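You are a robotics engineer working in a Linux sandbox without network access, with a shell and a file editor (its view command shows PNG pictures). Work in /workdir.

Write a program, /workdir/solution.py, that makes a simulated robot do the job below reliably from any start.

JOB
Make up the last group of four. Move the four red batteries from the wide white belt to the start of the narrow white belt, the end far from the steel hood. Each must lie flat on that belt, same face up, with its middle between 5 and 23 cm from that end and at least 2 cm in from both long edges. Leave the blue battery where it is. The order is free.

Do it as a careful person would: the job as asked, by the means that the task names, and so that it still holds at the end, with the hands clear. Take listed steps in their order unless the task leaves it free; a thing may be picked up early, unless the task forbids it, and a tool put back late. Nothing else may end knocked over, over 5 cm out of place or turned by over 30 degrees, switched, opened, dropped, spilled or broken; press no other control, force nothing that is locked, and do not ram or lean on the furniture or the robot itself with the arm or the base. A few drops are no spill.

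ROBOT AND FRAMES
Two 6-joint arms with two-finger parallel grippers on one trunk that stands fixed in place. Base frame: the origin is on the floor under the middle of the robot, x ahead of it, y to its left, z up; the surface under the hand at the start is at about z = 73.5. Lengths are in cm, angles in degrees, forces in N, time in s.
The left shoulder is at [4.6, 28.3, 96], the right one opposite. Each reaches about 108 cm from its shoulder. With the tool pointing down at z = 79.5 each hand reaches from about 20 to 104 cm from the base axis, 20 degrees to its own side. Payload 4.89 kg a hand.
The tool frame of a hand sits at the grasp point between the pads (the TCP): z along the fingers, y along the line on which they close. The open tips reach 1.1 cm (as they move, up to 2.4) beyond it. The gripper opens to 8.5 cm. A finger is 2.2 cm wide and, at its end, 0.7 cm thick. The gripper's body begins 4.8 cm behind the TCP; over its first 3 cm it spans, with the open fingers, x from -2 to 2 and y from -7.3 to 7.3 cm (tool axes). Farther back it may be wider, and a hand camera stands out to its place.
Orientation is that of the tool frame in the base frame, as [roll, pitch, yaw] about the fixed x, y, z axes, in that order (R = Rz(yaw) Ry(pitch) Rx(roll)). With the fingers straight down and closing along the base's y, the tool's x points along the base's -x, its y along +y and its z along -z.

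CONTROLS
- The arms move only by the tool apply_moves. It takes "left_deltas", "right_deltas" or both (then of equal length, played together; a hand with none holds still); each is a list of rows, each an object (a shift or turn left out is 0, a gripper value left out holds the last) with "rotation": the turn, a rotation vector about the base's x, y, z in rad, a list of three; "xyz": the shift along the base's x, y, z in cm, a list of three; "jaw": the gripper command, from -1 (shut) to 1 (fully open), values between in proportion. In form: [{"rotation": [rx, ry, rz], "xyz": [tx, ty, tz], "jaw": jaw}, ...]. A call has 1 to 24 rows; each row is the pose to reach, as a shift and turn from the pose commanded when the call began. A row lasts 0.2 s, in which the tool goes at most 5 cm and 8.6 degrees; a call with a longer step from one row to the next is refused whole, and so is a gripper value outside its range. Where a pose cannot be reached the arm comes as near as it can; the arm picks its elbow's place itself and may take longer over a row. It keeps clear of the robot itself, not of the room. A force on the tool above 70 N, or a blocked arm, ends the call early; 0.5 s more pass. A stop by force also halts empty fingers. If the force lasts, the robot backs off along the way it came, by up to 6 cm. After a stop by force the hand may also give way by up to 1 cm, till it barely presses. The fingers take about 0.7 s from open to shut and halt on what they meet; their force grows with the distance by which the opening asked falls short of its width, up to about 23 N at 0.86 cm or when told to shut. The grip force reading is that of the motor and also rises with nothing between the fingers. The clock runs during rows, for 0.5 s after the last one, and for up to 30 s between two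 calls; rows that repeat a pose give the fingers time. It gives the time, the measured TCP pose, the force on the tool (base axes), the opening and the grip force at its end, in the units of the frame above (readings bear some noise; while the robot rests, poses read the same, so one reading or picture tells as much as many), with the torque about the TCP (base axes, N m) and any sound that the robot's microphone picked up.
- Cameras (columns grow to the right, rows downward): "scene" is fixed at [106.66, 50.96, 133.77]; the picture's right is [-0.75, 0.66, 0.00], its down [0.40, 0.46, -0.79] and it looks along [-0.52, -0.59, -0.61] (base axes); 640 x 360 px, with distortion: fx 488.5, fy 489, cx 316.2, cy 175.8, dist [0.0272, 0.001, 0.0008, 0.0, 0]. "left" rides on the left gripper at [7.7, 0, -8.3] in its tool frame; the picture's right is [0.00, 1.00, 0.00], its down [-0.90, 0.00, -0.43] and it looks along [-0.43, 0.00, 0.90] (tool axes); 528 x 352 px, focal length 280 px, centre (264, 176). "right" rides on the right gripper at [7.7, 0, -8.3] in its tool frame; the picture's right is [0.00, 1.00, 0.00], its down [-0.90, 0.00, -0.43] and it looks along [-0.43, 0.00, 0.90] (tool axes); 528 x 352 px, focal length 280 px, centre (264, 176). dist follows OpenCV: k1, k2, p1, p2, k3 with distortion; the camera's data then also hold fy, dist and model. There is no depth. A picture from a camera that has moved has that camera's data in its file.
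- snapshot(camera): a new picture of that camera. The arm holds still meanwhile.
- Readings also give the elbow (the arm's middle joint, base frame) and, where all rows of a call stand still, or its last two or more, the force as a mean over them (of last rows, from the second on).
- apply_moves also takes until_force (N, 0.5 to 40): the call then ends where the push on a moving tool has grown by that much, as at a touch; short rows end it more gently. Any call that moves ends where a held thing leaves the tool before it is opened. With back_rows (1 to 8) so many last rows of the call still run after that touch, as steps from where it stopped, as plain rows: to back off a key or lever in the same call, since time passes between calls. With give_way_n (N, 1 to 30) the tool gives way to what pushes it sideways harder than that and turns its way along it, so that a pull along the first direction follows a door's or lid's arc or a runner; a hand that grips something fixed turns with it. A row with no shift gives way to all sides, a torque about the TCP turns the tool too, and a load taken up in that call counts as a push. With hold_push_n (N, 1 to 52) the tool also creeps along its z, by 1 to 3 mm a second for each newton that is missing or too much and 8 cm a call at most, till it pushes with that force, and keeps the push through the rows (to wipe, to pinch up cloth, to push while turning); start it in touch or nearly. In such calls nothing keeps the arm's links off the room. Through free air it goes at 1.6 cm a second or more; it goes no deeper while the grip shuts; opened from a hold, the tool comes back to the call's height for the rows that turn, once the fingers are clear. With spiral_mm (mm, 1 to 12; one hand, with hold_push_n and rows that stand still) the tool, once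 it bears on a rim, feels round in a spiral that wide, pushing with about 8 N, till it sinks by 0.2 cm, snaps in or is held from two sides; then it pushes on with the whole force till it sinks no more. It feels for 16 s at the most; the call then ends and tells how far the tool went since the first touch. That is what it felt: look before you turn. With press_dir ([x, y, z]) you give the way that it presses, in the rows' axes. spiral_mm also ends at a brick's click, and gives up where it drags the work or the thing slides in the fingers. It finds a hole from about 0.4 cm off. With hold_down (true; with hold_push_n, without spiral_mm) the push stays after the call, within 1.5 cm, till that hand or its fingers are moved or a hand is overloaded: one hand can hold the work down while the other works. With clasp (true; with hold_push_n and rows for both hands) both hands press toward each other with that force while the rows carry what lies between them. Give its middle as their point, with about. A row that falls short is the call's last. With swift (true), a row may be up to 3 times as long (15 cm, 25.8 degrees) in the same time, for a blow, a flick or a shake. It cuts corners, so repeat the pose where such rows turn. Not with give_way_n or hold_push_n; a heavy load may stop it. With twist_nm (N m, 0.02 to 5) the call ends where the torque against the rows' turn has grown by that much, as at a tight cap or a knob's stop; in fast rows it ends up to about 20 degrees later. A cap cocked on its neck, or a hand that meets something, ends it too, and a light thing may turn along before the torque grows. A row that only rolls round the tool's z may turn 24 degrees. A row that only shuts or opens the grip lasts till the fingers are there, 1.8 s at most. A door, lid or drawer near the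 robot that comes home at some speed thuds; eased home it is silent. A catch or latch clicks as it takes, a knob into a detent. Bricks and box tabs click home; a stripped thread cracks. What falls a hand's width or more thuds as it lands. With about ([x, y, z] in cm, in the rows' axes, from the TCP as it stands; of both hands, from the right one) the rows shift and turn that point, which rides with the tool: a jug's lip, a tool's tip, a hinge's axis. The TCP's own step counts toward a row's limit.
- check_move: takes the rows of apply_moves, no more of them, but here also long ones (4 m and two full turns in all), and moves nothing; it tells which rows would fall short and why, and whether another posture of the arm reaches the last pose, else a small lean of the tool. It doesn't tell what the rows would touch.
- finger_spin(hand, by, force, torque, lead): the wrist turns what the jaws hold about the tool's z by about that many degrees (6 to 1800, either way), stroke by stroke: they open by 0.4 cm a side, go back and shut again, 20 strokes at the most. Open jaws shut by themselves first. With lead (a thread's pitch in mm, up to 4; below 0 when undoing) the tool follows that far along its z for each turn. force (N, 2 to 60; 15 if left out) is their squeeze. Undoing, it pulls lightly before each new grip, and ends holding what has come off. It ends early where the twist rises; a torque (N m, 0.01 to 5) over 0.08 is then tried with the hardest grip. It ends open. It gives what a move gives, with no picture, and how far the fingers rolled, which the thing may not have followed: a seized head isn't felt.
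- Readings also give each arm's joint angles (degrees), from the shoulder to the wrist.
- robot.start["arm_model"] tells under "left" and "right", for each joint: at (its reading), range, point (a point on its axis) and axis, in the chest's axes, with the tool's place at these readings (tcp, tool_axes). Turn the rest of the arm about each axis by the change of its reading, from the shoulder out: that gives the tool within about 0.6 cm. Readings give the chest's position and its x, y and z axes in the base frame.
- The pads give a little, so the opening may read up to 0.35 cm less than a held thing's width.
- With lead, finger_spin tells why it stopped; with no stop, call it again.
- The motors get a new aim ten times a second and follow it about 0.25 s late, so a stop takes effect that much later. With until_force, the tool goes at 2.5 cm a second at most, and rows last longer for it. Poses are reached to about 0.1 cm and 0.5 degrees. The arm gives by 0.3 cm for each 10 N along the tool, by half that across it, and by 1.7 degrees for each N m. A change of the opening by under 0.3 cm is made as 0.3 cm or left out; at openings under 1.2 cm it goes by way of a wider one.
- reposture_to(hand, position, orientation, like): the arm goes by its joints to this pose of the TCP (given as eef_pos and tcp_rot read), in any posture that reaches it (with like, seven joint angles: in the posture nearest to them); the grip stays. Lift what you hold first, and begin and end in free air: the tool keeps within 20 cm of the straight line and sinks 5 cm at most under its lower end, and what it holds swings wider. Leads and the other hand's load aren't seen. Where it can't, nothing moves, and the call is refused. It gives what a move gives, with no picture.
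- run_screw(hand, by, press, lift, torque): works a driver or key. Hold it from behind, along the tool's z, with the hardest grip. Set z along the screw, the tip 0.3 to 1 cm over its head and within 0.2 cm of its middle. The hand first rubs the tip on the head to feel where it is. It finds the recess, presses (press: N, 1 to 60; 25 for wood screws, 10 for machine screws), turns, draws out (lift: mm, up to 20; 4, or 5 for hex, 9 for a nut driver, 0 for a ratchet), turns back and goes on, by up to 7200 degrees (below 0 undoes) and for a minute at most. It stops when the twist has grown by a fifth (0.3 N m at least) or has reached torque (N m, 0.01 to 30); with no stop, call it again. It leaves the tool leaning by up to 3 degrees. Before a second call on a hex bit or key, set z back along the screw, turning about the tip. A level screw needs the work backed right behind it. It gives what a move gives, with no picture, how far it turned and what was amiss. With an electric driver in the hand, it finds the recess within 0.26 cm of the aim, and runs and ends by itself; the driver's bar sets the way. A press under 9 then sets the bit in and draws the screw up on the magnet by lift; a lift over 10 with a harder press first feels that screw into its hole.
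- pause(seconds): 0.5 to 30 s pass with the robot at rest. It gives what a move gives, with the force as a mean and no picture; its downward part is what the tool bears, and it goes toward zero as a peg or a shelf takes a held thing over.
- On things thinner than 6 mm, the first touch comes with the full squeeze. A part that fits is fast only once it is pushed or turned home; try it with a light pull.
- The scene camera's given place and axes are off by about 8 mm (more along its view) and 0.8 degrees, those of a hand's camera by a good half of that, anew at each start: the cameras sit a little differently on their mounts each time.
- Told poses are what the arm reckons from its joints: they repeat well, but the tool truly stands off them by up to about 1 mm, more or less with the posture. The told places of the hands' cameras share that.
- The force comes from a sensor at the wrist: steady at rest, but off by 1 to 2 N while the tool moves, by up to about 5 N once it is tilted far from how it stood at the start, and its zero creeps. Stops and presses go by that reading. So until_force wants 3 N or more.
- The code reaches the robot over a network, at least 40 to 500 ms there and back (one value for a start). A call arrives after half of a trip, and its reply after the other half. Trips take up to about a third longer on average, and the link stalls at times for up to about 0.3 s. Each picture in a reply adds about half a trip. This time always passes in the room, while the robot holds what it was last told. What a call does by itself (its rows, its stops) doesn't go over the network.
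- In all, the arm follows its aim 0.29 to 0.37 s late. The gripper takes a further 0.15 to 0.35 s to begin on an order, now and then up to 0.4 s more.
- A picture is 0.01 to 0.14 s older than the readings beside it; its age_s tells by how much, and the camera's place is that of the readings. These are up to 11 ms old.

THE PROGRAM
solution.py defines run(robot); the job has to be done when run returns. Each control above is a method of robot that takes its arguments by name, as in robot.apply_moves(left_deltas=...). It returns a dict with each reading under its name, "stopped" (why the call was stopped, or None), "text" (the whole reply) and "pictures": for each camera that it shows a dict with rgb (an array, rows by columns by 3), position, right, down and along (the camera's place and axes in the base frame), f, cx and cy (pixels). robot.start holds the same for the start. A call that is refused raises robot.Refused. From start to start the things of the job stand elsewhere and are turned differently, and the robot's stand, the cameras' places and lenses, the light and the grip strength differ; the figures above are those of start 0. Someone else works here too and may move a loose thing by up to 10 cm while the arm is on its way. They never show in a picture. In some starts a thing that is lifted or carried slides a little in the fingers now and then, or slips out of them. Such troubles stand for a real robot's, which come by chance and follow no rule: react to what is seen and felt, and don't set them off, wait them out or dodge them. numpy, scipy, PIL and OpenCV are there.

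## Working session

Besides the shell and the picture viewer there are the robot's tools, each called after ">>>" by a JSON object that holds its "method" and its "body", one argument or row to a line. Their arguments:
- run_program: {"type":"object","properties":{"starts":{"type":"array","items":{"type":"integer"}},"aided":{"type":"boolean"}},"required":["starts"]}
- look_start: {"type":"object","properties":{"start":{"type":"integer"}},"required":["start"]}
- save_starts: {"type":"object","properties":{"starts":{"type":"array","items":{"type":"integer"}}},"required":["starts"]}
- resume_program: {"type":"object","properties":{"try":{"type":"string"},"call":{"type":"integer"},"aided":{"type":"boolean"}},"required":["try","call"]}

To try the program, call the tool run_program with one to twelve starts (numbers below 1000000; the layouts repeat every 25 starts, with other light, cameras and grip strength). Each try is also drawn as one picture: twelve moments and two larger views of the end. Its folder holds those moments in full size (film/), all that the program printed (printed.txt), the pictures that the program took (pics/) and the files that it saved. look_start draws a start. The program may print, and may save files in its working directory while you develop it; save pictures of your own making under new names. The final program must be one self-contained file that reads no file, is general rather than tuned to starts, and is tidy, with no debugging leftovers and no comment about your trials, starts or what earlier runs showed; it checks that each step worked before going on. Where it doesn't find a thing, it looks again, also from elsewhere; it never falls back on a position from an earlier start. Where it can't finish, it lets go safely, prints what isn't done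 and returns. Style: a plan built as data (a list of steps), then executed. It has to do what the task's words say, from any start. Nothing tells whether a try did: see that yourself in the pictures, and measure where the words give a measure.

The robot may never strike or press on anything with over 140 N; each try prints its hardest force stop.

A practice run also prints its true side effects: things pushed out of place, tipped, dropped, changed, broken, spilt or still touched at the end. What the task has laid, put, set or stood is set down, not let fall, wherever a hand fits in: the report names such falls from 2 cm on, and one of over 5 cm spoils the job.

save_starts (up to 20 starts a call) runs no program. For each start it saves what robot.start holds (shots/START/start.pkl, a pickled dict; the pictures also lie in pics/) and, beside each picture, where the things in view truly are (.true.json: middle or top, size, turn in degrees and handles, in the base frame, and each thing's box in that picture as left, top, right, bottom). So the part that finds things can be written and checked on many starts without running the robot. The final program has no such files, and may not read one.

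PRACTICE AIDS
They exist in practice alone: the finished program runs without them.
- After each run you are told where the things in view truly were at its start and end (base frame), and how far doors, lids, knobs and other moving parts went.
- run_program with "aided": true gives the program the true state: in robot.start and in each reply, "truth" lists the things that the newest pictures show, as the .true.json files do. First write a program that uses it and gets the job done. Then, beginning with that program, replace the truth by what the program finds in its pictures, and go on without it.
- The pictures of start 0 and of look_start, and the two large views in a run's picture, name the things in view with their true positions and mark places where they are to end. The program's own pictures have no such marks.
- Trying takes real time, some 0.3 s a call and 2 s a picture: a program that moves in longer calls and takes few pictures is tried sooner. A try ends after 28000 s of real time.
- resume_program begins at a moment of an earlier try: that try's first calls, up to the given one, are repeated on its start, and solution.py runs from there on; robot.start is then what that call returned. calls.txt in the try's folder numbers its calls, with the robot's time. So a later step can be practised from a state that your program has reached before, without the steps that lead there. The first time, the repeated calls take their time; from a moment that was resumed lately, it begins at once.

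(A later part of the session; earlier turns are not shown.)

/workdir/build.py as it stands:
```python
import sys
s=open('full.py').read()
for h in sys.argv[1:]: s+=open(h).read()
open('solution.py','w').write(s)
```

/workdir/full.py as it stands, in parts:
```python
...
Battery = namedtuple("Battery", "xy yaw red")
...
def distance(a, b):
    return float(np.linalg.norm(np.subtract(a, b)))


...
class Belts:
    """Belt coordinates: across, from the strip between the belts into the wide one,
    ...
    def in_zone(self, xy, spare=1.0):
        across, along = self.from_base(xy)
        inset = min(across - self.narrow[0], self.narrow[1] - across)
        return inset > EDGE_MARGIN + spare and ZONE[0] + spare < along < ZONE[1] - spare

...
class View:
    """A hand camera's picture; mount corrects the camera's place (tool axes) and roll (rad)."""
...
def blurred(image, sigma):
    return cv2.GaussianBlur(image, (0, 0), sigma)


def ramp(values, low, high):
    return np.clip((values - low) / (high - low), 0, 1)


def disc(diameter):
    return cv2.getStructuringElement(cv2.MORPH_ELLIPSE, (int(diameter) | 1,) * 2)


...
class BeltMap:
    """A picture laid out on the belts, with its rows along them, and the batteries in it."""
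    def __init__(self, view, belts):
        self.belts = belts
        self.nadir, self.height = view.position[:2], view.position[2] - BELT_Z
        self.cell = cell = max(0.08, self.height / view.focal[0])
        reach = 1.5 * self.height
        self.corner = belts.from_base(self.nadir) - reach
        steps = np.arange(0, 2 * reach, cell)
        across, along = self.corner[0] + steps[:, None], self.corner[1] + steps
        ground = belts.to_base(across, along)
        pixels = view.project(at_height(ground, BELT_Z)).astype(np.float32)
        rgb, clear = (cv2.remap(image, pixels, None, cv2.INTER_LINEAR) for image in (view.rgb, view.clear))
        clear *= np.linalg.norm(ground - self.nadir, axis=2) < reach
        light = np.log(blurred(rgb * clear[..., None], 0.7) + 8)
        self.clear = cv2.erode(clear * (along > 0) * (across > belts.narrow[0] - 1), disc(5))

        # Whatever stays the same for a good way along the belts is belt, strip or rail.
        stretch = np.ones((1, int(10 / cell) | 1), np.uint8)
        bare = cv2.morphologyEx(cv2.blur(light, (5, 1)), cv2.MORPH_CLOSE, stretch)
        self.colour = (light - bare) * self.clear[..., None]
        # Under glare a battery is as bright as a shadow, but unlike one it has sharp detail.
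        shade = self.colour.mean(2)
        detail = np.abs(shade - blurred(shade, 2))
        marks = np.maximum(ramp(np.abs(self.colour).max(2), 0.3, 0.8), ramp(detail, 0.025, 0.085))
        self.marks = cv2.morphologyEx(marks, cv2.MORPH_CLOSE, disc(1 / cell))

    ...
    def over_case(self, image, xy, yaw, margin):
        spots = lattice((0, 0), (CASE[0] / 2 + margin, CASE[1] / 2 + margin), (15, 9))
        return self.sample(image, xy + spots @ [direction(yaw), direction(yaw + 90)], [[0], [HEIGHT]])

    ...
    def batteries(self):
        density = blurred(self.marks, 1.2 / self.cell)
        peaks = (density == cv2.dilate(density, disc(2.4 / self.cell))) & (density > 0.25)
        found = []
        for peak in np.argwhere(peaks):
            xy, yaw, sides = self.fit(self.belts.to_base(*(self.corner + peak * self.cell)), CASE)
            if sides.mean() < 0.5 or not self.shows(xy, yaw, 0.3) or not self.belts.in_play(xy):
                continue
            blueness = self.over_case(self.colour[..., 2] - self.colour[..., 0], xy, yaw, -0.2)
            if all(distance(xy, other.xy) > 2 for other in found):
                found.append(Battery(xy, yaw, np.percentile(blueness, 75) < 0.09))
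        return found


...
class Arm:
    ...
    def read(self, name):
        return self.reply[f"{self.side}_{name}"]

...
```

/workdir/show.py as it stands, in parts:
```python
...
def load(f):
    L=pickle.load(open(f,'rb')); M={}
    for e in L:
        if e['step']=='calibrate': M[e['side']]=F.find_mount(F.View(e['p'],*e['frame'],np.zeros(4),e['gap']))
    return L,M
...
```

```bash
cd /workdir && python3 -c "
import pickle,cv2,numpy as np
L=pickle.load(open('runs/007_start116/log.pkl','rb'))
im=L[4]['p']['rgb']
cv2.imwrite('tmp/a.png',cv2.resize(im,None,fx=2.5,fy=2.5,interpolation=cv2.INTER_CUBIC)[...,::-1])
"
```

```text
(no output)
```

View /workdir/tmp/a.png

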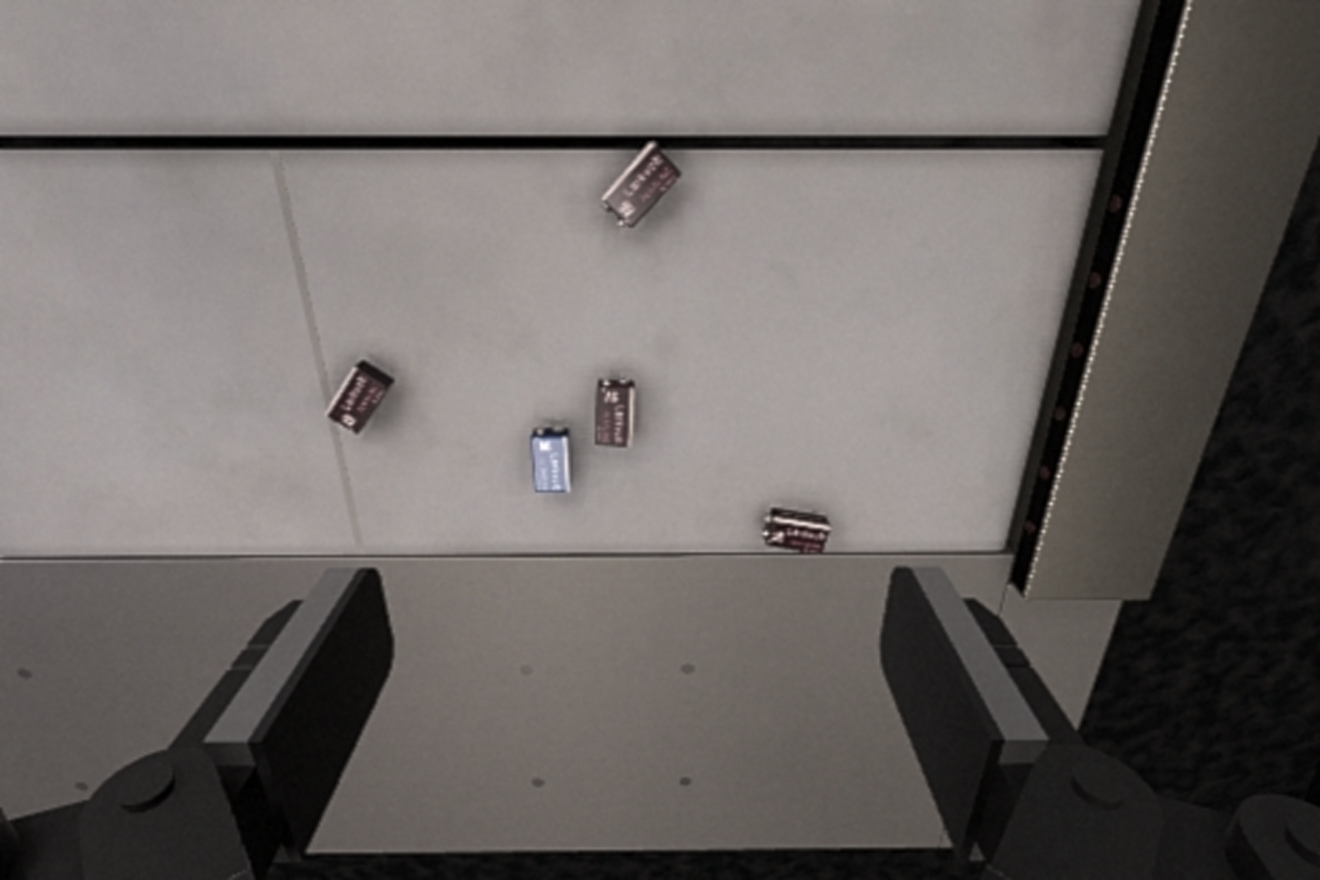

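```bash
cd /workdir && cat > dbg103.py <<'E'
import pickle,numpy as np,full as F
L=pickle.load(open('runs/007_start103/log.pkl','rb'))
for k in (9,12,15):
    e=L[k]; v=F.View(e['p'],*e['frame'],e['mount'],e['gap']); b=F.Belts(*e['belts']); m=F.BeltMap(v,b)
    print(k,'height',m.height,'nadir',m.nadir,'tcp',e['frame'][0],'seen',m.batteries())
E
python3 dbg103.py; grep -n "pic\|SETBACK\|^aim" runs/007_start103/trace.txt; python3 -c "
import json
for t in json.load(open('shots/3/pics/000_scene.true.json'))['things']: print(t)"; nproc
```

```text
9 height 12.823492698933705 nadir [89.34401995 20.77314906] tcp [99.59 20.92 82.79] seen []
12 height 12.963304258463495 nadir [89.30119655 20.80651266] tcp [99.49 20.97 82.96] seen []
15 height 12.913805116603797 nadir [89.28335466 20.85901029] tcp [99.52 21.03 82.82] seen []
7:  pic 4 seen [(81.9, 19.4, 9, 'R'), (92.1, 21.8, -5, 'R'), (100.9, 3.8, -1, 'B'), (103.1, 21.0, 0, 'R'), (105.3, -19.4, 47, 'R')] known 5
8:aim left n19 [46.0, 63.1, 101.5, -0.4, -0.4] gap 8.52 0.0 F[-0.5, 0.1, -0.1] sp 37.3 t23.4  
9:aim right n19 [101.7, -23.3, 81.6, -132.8, 39.9] gap 8.52 0.1 F[0.4, 1.8, 0.8] sp 6.1 t28.9  
10:  pic 5 seen [(105.7, -19.4, 44, 'R')] known 5
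22:  pic 6 seen [(67.2, 15.8, -1, 'R')] known 5
23:aim right n14 [54.2, -22.0, 93.3, 93.6, 20.8] gap 8.52 0.0 F[0.1, -1.3, -0.6] sp 33.1 t61.9  
24:aim right n13 [46.0, -63.0, 101.5, -0.3, -0.3] gap 8.52 0.1 F[-0.5, 1.1, 0.0] sp 37.2 t65.4  
25:aim left n15 [81.8, 19.2, 83.2, 8.8, 0.2] gap 8.52 0.2 F[-0.4, 0.6, 0.5] sp 12.6 t69.2  
26:  pic 7 seen [(82.0, 19.4, 9, 'R'), (92.2, 21.9, -6, 'R')] known 5
37:  pic 8 seen [(74.1, 16.1, 1, 'R')] known 5
38:aim left n7 [99.6, 20.9, 82.8, 0.2, -24.9] gap 8.52 0.1 F[-0.2, 0.9, 0.4] sp 5.7 t91.2  
39:  pic 9 seen [] known 4
40:SETBACK
41:  pic 10 seen [] known 4
43:  pic 11 seen [(74.2, 16.1, 3, 'R'), (92.1, 21.9, -4, 'R'), (100.9, 3.9, -1, 'B'), (103.1, 21.0, 0, 'R')] known 5
44:aim left n10 [99.5, 21.0, 83.0, -0.0, -24.7] gap 8.52 0.1 F[0.2, 1.6, 0.0] sp 5.7 t98.5  
45:  pic 12 seen [] known 4
46:SETBACK
47:  pic 13 seen [] known 4
49:  pic 14 seen [(74.1, 16.0, 3, 'R'), (92.1, 21.8, -4, 'R'), (100.8, 3.9, 5, 'B'), (103.1, 21.0, 0, 'R')] known 5
50:aim left n10 [99.5, 21.0, 82.8, -0.2, -24.9] gap 8.52 0.2 F[-0.7, 1.1, -1.1] sp 5.8 t106.0  
51:  pic 15 seen [] known 4
52:SETBACK
53:  pic 16 seen [] known 4
55:  pic 17 seen [(74.2, 16.0, 2, 'R'), (92.1, 21.9, -4, 'R'), (100.9, 3.9, 6, 'B'), (103.1, 20.9, 0, 'R')] known 5
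56:aim left n24 [99.6, 20.2, 82.8, -169.8, 25.2] gap 8.52 0.1 F[-0.4, 0.2, -0.5] sp 5.0 t116.1  
57:  pic 18 seen [(103.7, 20.7, 0, 'R')] known 5
68:  pic 19 seen [(67.0, 15.9, 2, 'R'), (67.1, 23.9, 2, 'R')] known 5
69:aim left n6 [92.1, 21.9, 83.2, -4.1, 0.2] gap 8.52 0.1 F[0.5, 1.4, 0.0] sp 3.4 t141.7  
70:  pic 20 seen [(92.3, 21.9, -4, 'R')] known 5
81:  pic 21 seen [(74.1, 16.2, 2, 'R'), (74.2, 23.9, 2, 'R')] known 5
83:  pic 22 seen [(66.9, 16.1, 0, 'R'), (67.2, 24.0, 3, 'R'), (74.1, 23.9, 1, 'R'), (74.1, 16.1, 3, 'R')] known 5
{'name': 'block battery', 'centre': [103.7, 20.9, 74.4], 'size': [2.6, 4.8, 1.7], 'yaw': 88.0, 'tilt': 0, 'foot_top_z': [73.5, 75.2], 'box': [276, 308, 302, 338]}
{'name': 'outfeed belt start', 'top': [70.9, 20.0, 73.5], 'size': [18.0, 15.0], 'yaw': -90.0}
{'name': 'block battery', 'centre': [92.6, 21.9, 74.4], 'size': [2.6, 4.8, 1.7], 'yaw': 83.0, 'tilt': 0, 'foot_top_z': [73.5, 75.2], 'box': [316, 269, 341, 296]}
{'name': 'block battery', 'centre': [82.4, 19.4, 74.4], 'size': [2.6, 4.8, 1.7], 'yaw': 99.0, 'tilt': 0, 'foot_top_z': [73.5, 75.2], 'box': [338, 228, 358, 253]}
{'name': 'block battery', 'centre': [105.5, -19.5, 74.4], 'size': [2.6, 4.8, 1.7], 'yaw': -46.0, 'tilt': 0, 'foot_top_z': [73.5, 75.2], 'box': [134, 206, 152, 228]}
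2
```

```bash
cd /workdir && cp full.py full_v1.py && python3 - <<'E'
s=open('full.py').read()
s=s.replace("        reach = 1.5 * self.height\n","        reach = max(28.0, 1.5 * self.height)\n")
s=s.replace("""        self.colour = (light - bare) * self.clear[..., None]
        # Under glare a battery is as bright as a shadow, but unlike one it has sharp detail.
        shade = self.colour.mean(2)
        detail = np.abs(shade - blurred(shade, 2))
        marks = np.maximum(ramp(np.abs(self.colour).max(2), 0.3, 0.8), ramp(detail, 0.025, 0.085))
""","""        colour = (light - bare) * self.clear[..., None]
        # Under glare a battery is as bright as a shadow, but unlike one it has sharp detail.
        shade = colour.mean(2)
        detail = np.abs(shade - blurred(shade, 2))
        marks = np.maximum(ramp(np.abs(colour).max(2), 0.3, 0.8), ramp(detail, 0.025, 0.085))
""")
s=s.replace("""(across > belts.narrow[0] - 1), disc(5))
""","""(across > belts.narrow[0] - 1), disc(5))
        self.light = light
        hue = light[..., 2] - light[..., 0]
        self.blueness = hue - np.median(hue[self.clear > 0.5])
""")
s=s.replace("self.over_case(self.colour[..., 2] - self.colour[..., 0], xy, yaw, -0.2)","self.over_case(self.blueness, xy, yaw, -0.2)")
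open('full.py','w').write(s)
E
cat > hue.py <<'E'
import pickle,glob,sys,json,numpy as np,full as F
from multiprocessing import Pool
def one(d):
    n=int(d.split('start')[1]); L=pickle.load(open(d+'/log.pkl','rb')); out=[]
    lay=[t['centre'][:2] for t in json.load(open(f'shots/{n%25}/pics/000_scene.true.json'))['things'] if t['name']=='block battery']
    for k,e in enumerate(L):
        if 'belts' not in e: continue
        v=F.View(e['p'],*e['frame'],e['mount'],e['gap']); b=F.Belts(*e['belts']); m=F.BeltMap(v,b); new=m.batteries()
        if len(new)!=len(e['seen']): print(d,k,e['step'],'old',[(x[0].round(1).tolist(),x[2]) for x in e['seen']],'new',[(x[0].round(1).tolist(),x[2]) for x in new])
        rg=m.light[...,0]-m.light[...,1]; rg-=np.median(rg[m.clear>.5])
        for x in new:
            bl=m.over_case(m.blueness,x.xy,x.yaw,-.2); r=m.over_case(rg,x.xy,x.yaw,-.2)
            red=min(F.distance(p,x.xy) for p in lay)<1.5 or b.in_zone(x.xy)
            out.append((n,k,red,np.percentile(bl,75),np.median(bl),np.median(r),*x.xy,m.height))
    return out
if __name__=='__main__':
    R=np.array(sum(Pool(2).map(one,sorted(sum((glob.glob(a) for a in sys.argv[1:]),[]))),[]))
    np.save('tmp/hue.npy',R); np.set_printoptions(precision=3,suppress=True,linewidth=150)
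    for name,S in (('known red',R[R[:,2]==1]),('other, blue',R[(R[:,2]==0)&(R[:,3]>.09)]),('other, red',R[(R[:,2]==0)&(R[:,3]<=.09)])):
        print(name,len(S)); print(np.percentile(S[:,3:6],[0,1,10,50,90,99,100],axis=0).T)
E
time python3 hue.py 'runs/006*' 'runs/007*'
```

```text
runs/006_start0 12 let_go old [([57.5, 16.0], np.True_), ([64.1, 16.0], np.True_), ([64.2, 23.9], np.True_)] new [([64.2, 15.9], np.True_), ([64.2, 23.8], np.True_)]
runs/006_start6 8 let_go old [] new [([74.7, 21.0], np.True_)]
runs/006_start6 11 let_go old [([68.0, 29.1], np.True_)] new [([67.8, 21.2], np.True_), ([68.0, 29.0], np.True_)]
runs/006_start7 14 let_go old [([57.6, 28.8], np.True_)] new [([57.3, 20.9], np.True_), ([57.6, 28.8], np.True_)]
runs/007_start115 21 let_go old [] new [([89.6, 14.4], np.True_)]
runs/007_start124 12 let_go old [] new [([68.9, 16.0], np.True_), ([69.3, 23.9], np.True_)]
runs/006_start14 10 let_go old [([67.7, 11.0], np.True_), ([68.4, 18.8], np.True_)] new [([67.7, 11.0], np.True_), ([68.4, 18.8], np.True_), ([74.6, 11.0], np.True_)]
runs/006_start2 10 let_go old [([62.1, 23.9], np.True_)] new [([61.9, 16.1], np.True_), ([62.1, 23.9], np.True_)]
runs/006_start9 13 let_go old [([57.2, 29.0], np.True_), ([57.4, 21.2], np.True_)] new [([57.2, 29.1], np.True_), ([57.3, 21.2], np.True_), ([65.1, 29.0], np.True_), ([63.9, 21.2], np.True_)]
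runs/007_start103 9 aim old [] new [([103.4, 20.9], np.True_)]
runs/007_start103 10 let_go old [] new [([103.3, 20.9], np.True_)]
runs/007_start103 12 aim old [] new [([103.4, 20.9], np.True_)]
runs/007_start103 13 let_go old [] new [([103.4, 20.9], np.True_)]
runs/007_start103 15 aim old [] new [([103.3, 20.9], np.True_)]
runs/007_start103 16 let_go old [] new [([103.4, 20.9], np.True_)]
runs/007_start119 9 aim old [([90.5, 6.0], np.True_)] new [([79.8, 18.4], np.True_), ([90.5, 6.0], np.True_)]
runs/007_start121 7 aim old [([88.1, -11.3], np.True_)] new [([87.1, -19.0], np.False_), ([88.1, -11.2], np.True_)]
runs/007_start123 10 aim old [([96.3, 14.5], np.True_)] new [([87.8, 20.5], np.True_), ([96.3, 14.5], np.True_)]
runs/007_start123 11 let_go old [([67.7, 29.0], np.True_)] new [([67.4, 21.0], np.True_), ([67.7, 29.0], np.True_)]
known red 509
[[-0.127 -0.095 -0.082 -0.063 -0.03   0.002  0.022]
 [-0.253 -0.199 -0.135 -0.094 -0.041 -0.012 -0.005]
 [ 0.031  0.035  0.059  0.118  0.172  0.233  0.31 ]]
other, blue 51
[[ 0.205  0.254  0.395  0.578  0.849  1.062  1.148]
 [ 0.191  0.222  0.311  0.396  0.566  0.623  0.65 ]
 [-0.289 -0.275 -0.24  -0.161 -0.117 -0.075 -0.062]]
other, red 19
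[[-0.094 -0.093 -0.092 -0.063 -0.012 -0.005 -0.004]
 [-0.14  -0.139 -0.134 -0.088 -0.033 -0.02  -0.018]
 [ 0.027  0.028  0.035  0.12   0.167  0.177  0.177]]
real	0m22.384s
user	0m43.254s
sys	0m1.043s
```

```bash
cd /workdir && python3 - <<'E'
s=open('full.py').read()
s=s.replace("        self.light = light\n","")
s=s.replace("""            blueness = self.over_case(self.blueness, xy, yaw, -0.2)
            if all(distance(xy, other.xy) > 2 for other in found):
                found.append(Battery(xy, yaw, np.percentile(blueness, 75) < 0.09))
""","""            red = np.median(self.over_case(self.blueness, xy, yaw, -0.2)) < 0.08
            if all(distance(xy, other.xy) > 2 for other in found):
                found.append(Battery(xy, yaw, red))
""")
open('full.py','w').write(s)
E
python3 build.py hook_log.py; python3 audit.py 'runs/006*' 'runs/007*' | cut -c1-150
```

```text
0 first-seen err [0.3, 0.3, 0.2, 0.3] touch dz [0.0, -0.1, 0.0, 0.0] gaps [2.64, 2.6, 2.64, 2.64] pics 14 setbacks 0
10 first-seen err [0.7, 0.5, 0.5, 0.4] touch dz [0.0, 0.0, 0.0, 0.0] gaps [2.59, 2.63, 2.63, 2.63] pics 14 setbacks 0
11 first-seen err [0.1, 0.3, 0.2, 0.0] touch dz [0.0, 0.0, 0.0, 0.0] gaps [2.64, 2.6, 2.64, 2.6] pics 15 setbacks 0
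12 first-seen err [0.2, 0.2, 0.4, 0.5] touch dz [0.0, 0.0, 0.0, 0.0] gaps [2.6, 2.6, 2.6, 2.6] pics 15 setbacks 0
14 first-seen err [0.2, 0.2, 0.4, 0.3] touch dz [0.6, 0.5, 0.0, 0.0, 0.0] gaps [2.62, 2.62, 2.62, 2.62, 2.59] pics 16 setbacks 1
2 first-seen err [0.5, 0.6, 0.6, 0.7] touch dz [0.0, 0.0, 0.1, 0.0] gaps [2.58, 2.62, 2.62, 2.58] pics 14 setbacks 0
5 first-seen err [0.2, 0.6, 0.3, 0.4] touch dz [0.2, 0.0, 0.2, 0.0] gaps [2.62, 2.58, 2.58, 2.58, 2.58, 2.62, 2.58] pics 21 setbacks 3
6 first-seen err [0.8, 0.7, 0.3, 0.3] touch dz [0.0, 0.0, 0.0, 0.0] gaps [2.65, 2.65, 2.6, 2.65] pics 15 setbacks 0
7 first-seen err [0.3, 0.3, 0.1, 0.1] touch dz [0.0, 0.0, 0.3, 0.0] gaps [2.6, 2.6, 2.6, 2.65, 2.6, 2.6] pics 18 setbacks 2
9 first-seen err [0.3, 0.2, 0.3, 0.6] touch dz [0.0, 0.0, 0.0, -0.1] gaps [2.62, 2.62, 2.59, 2.59] pics 16 setbacks 0
103 first-seen err [0.6, 0.5, 0.5, 0.2] touch dz [0.0, 0.0, 0.1, 0.0] gaps [2.59, 2.59, 2.64, 2.59] pics 23 setbacks 3
104 first-seen err [0.3, 0.3, 0.5, 0.4] touch dz [0.2, 0.1, 0.1, 0.4] gaps [2.6, 2.6, 2.64, 2.6] pics 14 setbacks 0
115 first-seen err [0.2, 0.4, 0.2, 0.2] touch dz [0.3, 0.0, 0.4, 0.4, 0.0] gaps [2.6, 2.65, 2.6, 4.83, 2.65, 2.65, 2.65, 2.65] pics 28 setbacks 4
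116 first-seen err [0.1, 0.2, 0.1, 0.3] touch dz [0.0, 0.0, 0.0, -0.1] gaps [2.64, 2.6, 2.6, 4.84] pics 16 setbacks 1
117 first-seen err [0.2, 0.4, 0.5, 0.4] touch dz [1.3, 1.4, 0.0, 0.0, 0.0, -0.2] gaps [2.6, 2.64, 2.64, 2.64, 2.6, 2.6] pics 18 setbacks 2
118 first-seen err [0.3, 0.2, 0.6, 0.3] touch dz [0.0, 0.0, 0.0, 0.0] gaps [2.65, 2.6, 2.6, 2.65] pics 14 setbacks 0
119 first-seen err [0.1, 0.2, 0.2, 0.4] touch dz [0.0, 0.0, 0.0, 0.0] gaps [2.6, 2.65, 2.65, 2.6] pics 14 setbacks 0
120 first-seen err [0.3, 0.5, 0.0, 0.1] touch dz [-0.1, -0.1, 0.0, 0.1] gaps [2.62, 2.62, 2.62, 2.62] pics 14 setbacks 0
121 first-seen err [0.6, 0.8, 0.5, 0.9] touch dz [0.0, 0.0, 0.0, 0.0] gaps [2.59, 2.59, 2.59, 2.59] pics 14 setbacks 0
122 first-seen err [0.6, 0.6, 0.7, 0.2] touch dz [0.1, 0.0, 0.0, 0.0] gaps [2.63, 2.59, 2.63, 2.59] pics 14 setbacks 0
123 first-seen err [0.1, 0.2, 0.2, 0.4] touch dz [0.0, 0.0, 0.0, 0.0] gaps [2.64, 2.59, 2.64, 2.59] pics 15 setbacks 0
124 first-seen err [0.6, 0.8, 0.2, 0.6] touch dz [0.0, 0.1, 0.0, 0.0] gaps [2.59, 2.64, 2.59, 2.64] pics 15 setbacks 0
```

>>> {"method": "run_program", "body": {
  "starts": [200,201,202,203,204,205,206,207,208,209,210,211]
}}

```text
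start 200: the program ran to its end; ended at 124 s after 67 calls; force stops 0; side effects: none; picture: runs/008_start200/film.png
truly, at the start (base frame, cm): block battery middle [85.1, 11.3, 74.4], turned -133.0 degrees; outfeed belt start top [60.9, 20.0, 73.5], turned -90.0 degrees; block battery middle [85.9, -15.7, 74.4], turned 100.0 degrees; block battery middle [78.6, -0.8, 74.4], turned -72.0 degrees; block battery middle [74.2, -7.7, 74.4], turned -171.0 degrees
truly, at the end (base frame, cm): block battery middle [64.3, 24.0, 74.4], turned -91.0 degrees; outfeed belt start top [60.9, 20.0, 73.5], turned -90.0 degrees; block battery middle [57.7, 16.1, 74.4], turned 90.0 degrees; block battery middle [57.4, 24.0, 74.4], turned -90.0 degrees; block battery middle [64.3, 16.0, 74.4], turned -90.0 degrees
truly, parts that move: infeed start button slides from 0 (shut) to 3 (open) mm: -0 at the start, -0 to -0 on the way, -0 at the end; infeed mode selector turns from -35 (shut) to 35 (open) degrees: -35 at the start, -35 to -35 on the way, -35 at the end
Done: the four red batteries lie at the start of the narrow belt.

start 201: the program ran to its end; ended at 107 s after 65 calls; force stops 0; side effects: none; picture: runs/008_start201/film.png
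truly, at the start (base frame, cm): block battery middle [93.4, 10.7, 74.4], turned 149.0 degrees; outfeed belt start top [65.9, 20.0, 73.5], turned -90.0 degrees; block battery middle [84.6, 5.8, 74.4], turned -110.0 degrees; block battery middle [85.4, 15.8, 74.4], turned -23.0 degrees; block battery middle [84.0, -3.4, 74.4], turned -4.0 degrees
truly, at the end (base frame, cm): block battery middle [62.7, 23.9, 74.4], turned 90.0 degrees; outfeed belt start top [65.9, 20.0, 73.5], turned -90.0 degrees; block battery middle [69.4, 15.9, 74.4], turned -90.0 degrees; block battery middle [69.3, 23.9, 74.4], turned -90.0 degrees; block battery middle [62.5, 16.0, 74.4], turned -90.0 degrees
Done: the four red batteries lie at the start of the narrow belt.

start 202: the program ran to its end; ended at 118 s after 67 calls; force stops 0; side effects: none; picture: runs/008_start202/film.png
truly, at the start (base frame, cm): block battery middle [91.2, 18.4, 74.4], turned 61.0 degrees; outfeed belt start top [65.9, 20.0, 73.5], turned -90.0 degrees; block battery middle [92.5, 5.0, 74.4], turned 134.0 degrees; block battery middle [85.6, 1.8, 74.4], turned -175.0 degrees; block battery middle [87.6, -10.0, 74.4], turned 143.0 degrees; lithium battery middle [100.3, -14.0, 74.4], turned -90.0 degrees
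truly, at the end (base frame, cm): block battery middle [69.5, 23.9, 74.4], turned 90.0 degrees; outfeed belt start top [65.9, 20.0, 73.5], turned -90.0 degrees; block battery middle [62.8, 23.9, 74.4], turned 89.0 degrees; block battery middle [69.2, 15.8, 74.4], turned -90.0 degrees; block battery middle [62.6, 16.0, 74.4], turned 90.0 degrees
truly, parts that move: infeed mode selector turns from -35 (shut) to 35 (open) degrees: -35 at the start, -35 to -35 on the way, -35 at the end
Done: the four red batteries lie at the start of the narrow belt.

start 203: the program ran to its end; ended at 135 s after 69 calls; force stops 0; side effects: none; picture: runs/008_start203/film.png
truly, at the start (base frame, cm): block battery middle [103.7, 20.9, 74.4], turned 88.0 degrees; outfeed belt start top [70.9, 20.0, 73.5], turned -90.0 degrees; block battery middle [92.6, 21.9, 74.4], turned 83.0 degrees; block battery middle [82.4, 19.4, 74.4], turned 99.0 degrees; block battery middle [105.5, -19.5, 74.4], turned -46.0 degrees
truly, at the end (base frame, cm): block battery middle [67.8, 23.9, 74.4], turned 90.0 degrees; outfeed belt start top [70.9, 20.0, 73.5], turned -90.0 degrees; block battery middle [74.6, 24.0, 74.4], turned 90.0 degrees; block battery middle [74.7, 16.0, 74.4], turned 91.0 degrees; block battery middle [67.1, 16.0, 74.4], turned -90.0 degrees
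Done: the four red batteries lie at the start of the narrow belt.

start 204: the program ran to its end; ended at 147 s after 67 calls; force stops 0; side effects: none; picture: runs/008_start204/film.png
truly, at the start (base frame, cm): block battery middle [103.0, 14.5, 74.4], turned 32.0 degrees; outfeed belt start top [65.9, 20.0, 73.5], turned -90.0 degrees; block battery middle [94.0, 1.0, 74.4], turned -122.0 degrees; block battery middle [97.5, 7.3, 74.4], turned -106.0 degrees; block battery middle [88.7, -26.7, 74.4], turned 24.0 degrees
truly, at the end (base frame, cm): block battery middle [69.5, 24.0, 74.4], turned -90.0 degrees; outfeed belt start top [65.9, 20.0, 73.5], turned -90.0 degrees; block battery middle [69.3, 15.9, 74.4], turned -90.0 degrees; block battery middle [62.4, 23.9, 74.4], turned -90.0 degrees; block battery middle [62.9, 15.9, 74.4], turned 90.0 degrees
truly, parts that move: infeed mode selector turns from -35 (shut) to 35 (open) degrees: -35 at the start, -35 to -35 on the way, -35 at the end
Done: the four red batteries lie at the start of the narrow belt.

start 205: the program ran to its end; ended at 142 s after 70 calls; force stops 0; side effects: none; picture: runs/008_start205/film.png
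truly, at the start (base frame, cm): block battery middle [92.6, -18.6, 74.4], turned -66.0 degrees; outfeed belt start top [60.9, 15.0, 73.5], turned -90.0 degrees; block battery middle [85.1, 4.7, 74.4], turned -179.0 degrees; block battery middle [84.2, -30.1, 74.4], turned -122.0 degrees; block battery middle [72.4, -49.1, 74.4], turned 57.0 degrees; lithium battery middle [91.1, -26.0, 74.4], turned -90.0 degrees
truly, at the end (base frame, cm): block battery middle [57.4, 19.1, 74.4], turned -90.0 degrees; outfeed belt start top [60.9, 15.0, 73.5], turned -90.0 degrees; block battery middle [64.1, 19.2, 74.4], turned -90.0 degrees; block battery middle [64.2, 11.2, 74.4], turned -90.0 degrees; block battery middle [57.6, 11.1, 74.4], turned 90.0 degrees
Done: the four red batteries lie at the start of the narrow belt.

start 206: the program ran to its end; ended at 139 s after 67 calls; force stops 0; side effects: none; picture: runs/008_start206/film.png
truly, at the start (base frame, cm): block battery middle [102.1, 9.1, 74.4], turned -106.0 degrees; outfeed belt start top [70.9, 25.0, 73.5], turned -90.0 degrees; block battery middle [91.8, -5.4, 74.4], turned -96.0 degrees; block battery middle [84.4, 10.6, 74.4], turned 66.0 degrees; block battery middle [86.0, -20.7, 74.4], turned 159.0 degrees
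truly, at the end (base frame, cm): block battery middle [67.3, 28.8, 74.4], turned -90.0 degrees; outfeed belt start top [70.9, 25.0, 73.5], turned -90.0 degrees; block battery middle [74.2, 20.7, 74.4], turned -90.0 degrees; block battery middle [74.5, 28.8, 74.4], turned 90.0 degrees; block battery middle [67.6, 20.9, 74.4], turned 90.0 degrees
truly, parts that move: infeed mode selector turns from -35 (shut) to 35 (open) degrees: -35 at the start, -35 to -35 on the way, -35 at the end
Done: the four red batteries lie at the start of the narrow belt.

start 207: the program ran to its end; ended at 156 s after 79 calls; force stops 0; side effects: none; picture: runs/008_start207/film.png
truly, at the start (base frame, cm): block battery middle [97.0, 0.2, 74.4], turned 54.0 degrees; outfeed belt start top [60.9, 25.0, 73.5], turned -90.0 degrees; block battery middle [91.5, 19.0, 74.4], turned 176.0 degrees; block battery middle [81.9, -2.2, 74.4], turned 30.0 degrees; block battery middle [83.5, -21.3, 74.4], turned -31.0 degrees; lithium battery middle [87.9, -9.0, 74.4], turned -90.0 degrees
truly, at the end (base frame, cm): block battery middle [57.7, 28.8, 74.4], turned 90.0 degrees; outfeed belt start top [60.9, 25.0, 73.5], turned -90.0 degrees; block battery middle [64.5, 28.9, 74.4], turned 90.0 degrees; block battery middle [64.4, 20.8, 74.4], turned 90.0 degrees; block battery middle [57.5, 20.9, 74.4], turned -90.0 degrees
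truly, parts that move: infeed mode selector turns from -35 (shut) to 35 (open) degrees: -35 at the start, -35 to -35 on the way, -35 at the end
Setback in carry: stopped in row 1 (left hand): the held thing left the tool; the commanded pose is now the measured one
Done: the four red batteries lie at the start of the narrow belt.

start 208: the program ran to its end; ended at 130 s after 66 calls; force stops 0; side effects: none; picture: runs/008_start208/film.png
truly, at the start (base frame, cm): block battery middle [96.7, 17.2, 74.4], turned 151.0 degrees; outfeed belt start top [65.9, 25.0, 73.5], turned -90.0 degrees; block battery middle [84.5, 21.6, 74.4], turned 50.0 degrees; block battery middle [101.3, 10.2, 74.4], turned 81.0 degrees; block battery middle [82.4, -3.1, 74.4], turned 149.0 degrees; lithium battery middle [96.1, 5.0, 74.4], turned -90.0 degrees
truly, at the end (base frame, cm): block battery middle [62.2, 28.7, 74.4], turned 90.0 degrees; outfeed belt start top [65.9, 25.0, 73.5], turned -90.0 degrees; block battery middle [69.5, 28.9, 74.4], turned 90.0 degrees; block battery middle [69.5, 21.0, 74.4], turned 90.0 degrees; block battery middle [62.5, 20.9, 74.4], turned 90.0 degrees
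Done: the four red batteries lie at the start of the narrow belt.

start 209: the program ran to its end; ended at 140 s after 70 calls; force stops 0; side effects: none; picture: runs/008_start209/film.png
truly, at the start (base frame, cm): block battery middle [74.2, -18.3, 74.4], turned -48.0 degrees; outfeed belt start top [60.9, 25.0, 73.5], turned -90.0 degrees; block battery middle [74.2, -5.1, 74.4], turned -130.0 degrees; block battery middle [96.6, -0.7, 74.4], turned -96.0 degrees; block battery middle [80.7, -46.6, 74.4], turned 101.0 degrees; lithium battery middle [91.1, -27.3, 74.4], turned -90.0 degrees
truly, at the end (base frame, cm): block battery middle [64.0, 20.7, 74.4], turned -90.0 degrees; outfeed belt start top [60.9, 25.0, 73.5], turned -90.0 degrees; block battery middle [57.3, 28.7, 74.4], turned -91.0 degrees; block battery middle [64.3, 28.7, 74.4], turned -91.0 degrees; block battery middle [57.6, 20.7, 74.4], turned 90.0 degrees
Done: the four red batteries lie at the start of the narrow belt.

start 210: the program ran to its end; ended at 110 s after 66 calls; force stops 0; side effects: none; picture: runs/008_start210/film.png
truly, at the start (base frame, cm): block battery middle [78.1, 19.6, 74.4], turned -131.0 degrees; outfeed belt start top [60.9, 20.0, 73.5], turned -90.0 degrees; block battery middle [72.4, 12.1, 74.4], turned -170.0 degrees; block battery middle [77.4, 4.3, 74.4], turned -159.0 degrees; block battery middle [74.3, -8.0, 74.4], turned -47.0 degrees
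truly, at the end (base frame, cm): block battery middle [64.2, 24.2, 74.4], turned -90.0 degrees; outfeed belt start top [60.9, 20.0, 73.5], turned -90.0 degrees; block battery middle [57.4, 24.2, 74.4], turned -90.0 degrees; block battery middle [64.1, 16.2, 74.4], turned -90.0 degrees; block battery middle [57.6, 16.2, 74.4], turned -90.0 degrees
Done: the four red batteries lie at the start of the narrow belt.

start 211: the program ran to its end; ended at 138 s after 71 calls; force stops 0; side effects: none; picture: runs/008_start211/film.png
truly, at the start (base frame, cm): block battery middle [84.9, -32.5, 74.4], turned 119.0 degrees; outfeed belt start top [65.9, 20.0, 73.5], turned -90.0 degrees; block battery middle [86.8, -12.7, 74.4], turned -143.0 degrees; block battery middle [84.4, -23.6, 74.4], turned -177.0 degrees; block battery middle [81.6, -44.4, 74.4], turned 71.0 degrees; lithium battery middle [96.1, -31.6, 74.4], turned -90.0 degrees
truly, at the end (base frame, cm): block battery middle [69.3, 16.4, 74.4], turned 90.0 degrees; outfeed belt start top [65.9, 20.0, 73.5], turned -90.0 degrees; block battery middle [69.2, 24.4, 74.4], turned -90.0 degrees; block battery middle [62.3, 24.4, 74.4], turned -90.0 degrees; block battery middle [62.5, 16.4, 74.4], turned 90.0 degrees
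Done: the four red batteries lie at the start of the narrow belt.
```

```bash
cd /workdir && python3 audit.py 'runs/007*' 'runs/008*' | tail -12 | cut -c1-150
```

```text
200 first-seen err [0.3, 0.2, 0.2, 0.2] touch dz [0.0, 0.0, 0.1, 0.0] gaps [2.59, 2.63, 2.63, 2.63] pics 14 setbacks 0
201 first-seen err [0.3, 0.5, 0.4, 0.1] touch dz [0.0, 0.0, 0.0, 0.0] gaps [2.6, 2.6, 2.6, 2.64] pics 14 setbacks 0
202 first-seen err [0.2, 0.3, 0.3, 0.3] touch dz [0.0, 0.0, 0.0, 0.0] gaps [2.64, 2.64, 2.64, 2.6] pics 14 setbacks 0
203 first-seen err [0.3, 0.2, 0.2, 0.4] touch dz [0.3, 0.0, 0.0, -0.1] gaps [2.59, 2.64, 2.64, 2.64] pics 14 setbacks 0
204 first-seen err [0.2, 0.3, 0.5, 0.3] touch dz [0.0, 0.0, 0.0, 0.0] gaps [2.61, 2.61, 2.64, 2.64] pics 14 setbacks 0
205 first-seen err [0.2, 0.2, 0.3, 0.2] touch dz [0.0, 0.0, 0.1, 0.0] gaps [2.65, 2.6, 2.65, 2.6] pics 15 setbacks 0
206 first-seen err [0.5, 0.4, 0.1, 0.4] touch dz [0.3, 0.4, 0.1, 0.2] gaps [2.61, 2.61, 2.61, 2.64] pics 14 setbacks 0
207 first-seen err [0.2, 0.4, 0.1, 0.1] touch dz [0.0, 0.0, 0.1, 0.4] gaps [2.59, 2.62, 2.62, 2.59, 2.59] pics 16 setbacks 1
208 first-seen err [0.6, 0.4, 0.7, 0.5] touch dz [0.0, 0.0, -0.1, 0.0] gaps [2.59, 2.62, 4.83, 2.59] pics 14 setbacks 0
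209 first-seen err [0.1, 0.4, 0.3, 0.4] touch dz [0.0, 0.0, 0.0, 0.0] gaps [2.65, 2.59, 2.65, 2.59] pics 15 setbacks 0
210 first-seen err [0.2, 0.1, 0.1, 0.3] touch dz [0.0, 0.0, 0.2, 0.0] gaps [2.63, 2.59, 2.63, 2.59] pics 14 setbacks 0
211 first-seen err [0.4, 0.4, 0.5, 0.5] touch dz [0.0, 0.0, 0.0, 0.0] gaps [2.64, 2.6, 2.6, 2.6] pics 15 setbacks 0
```

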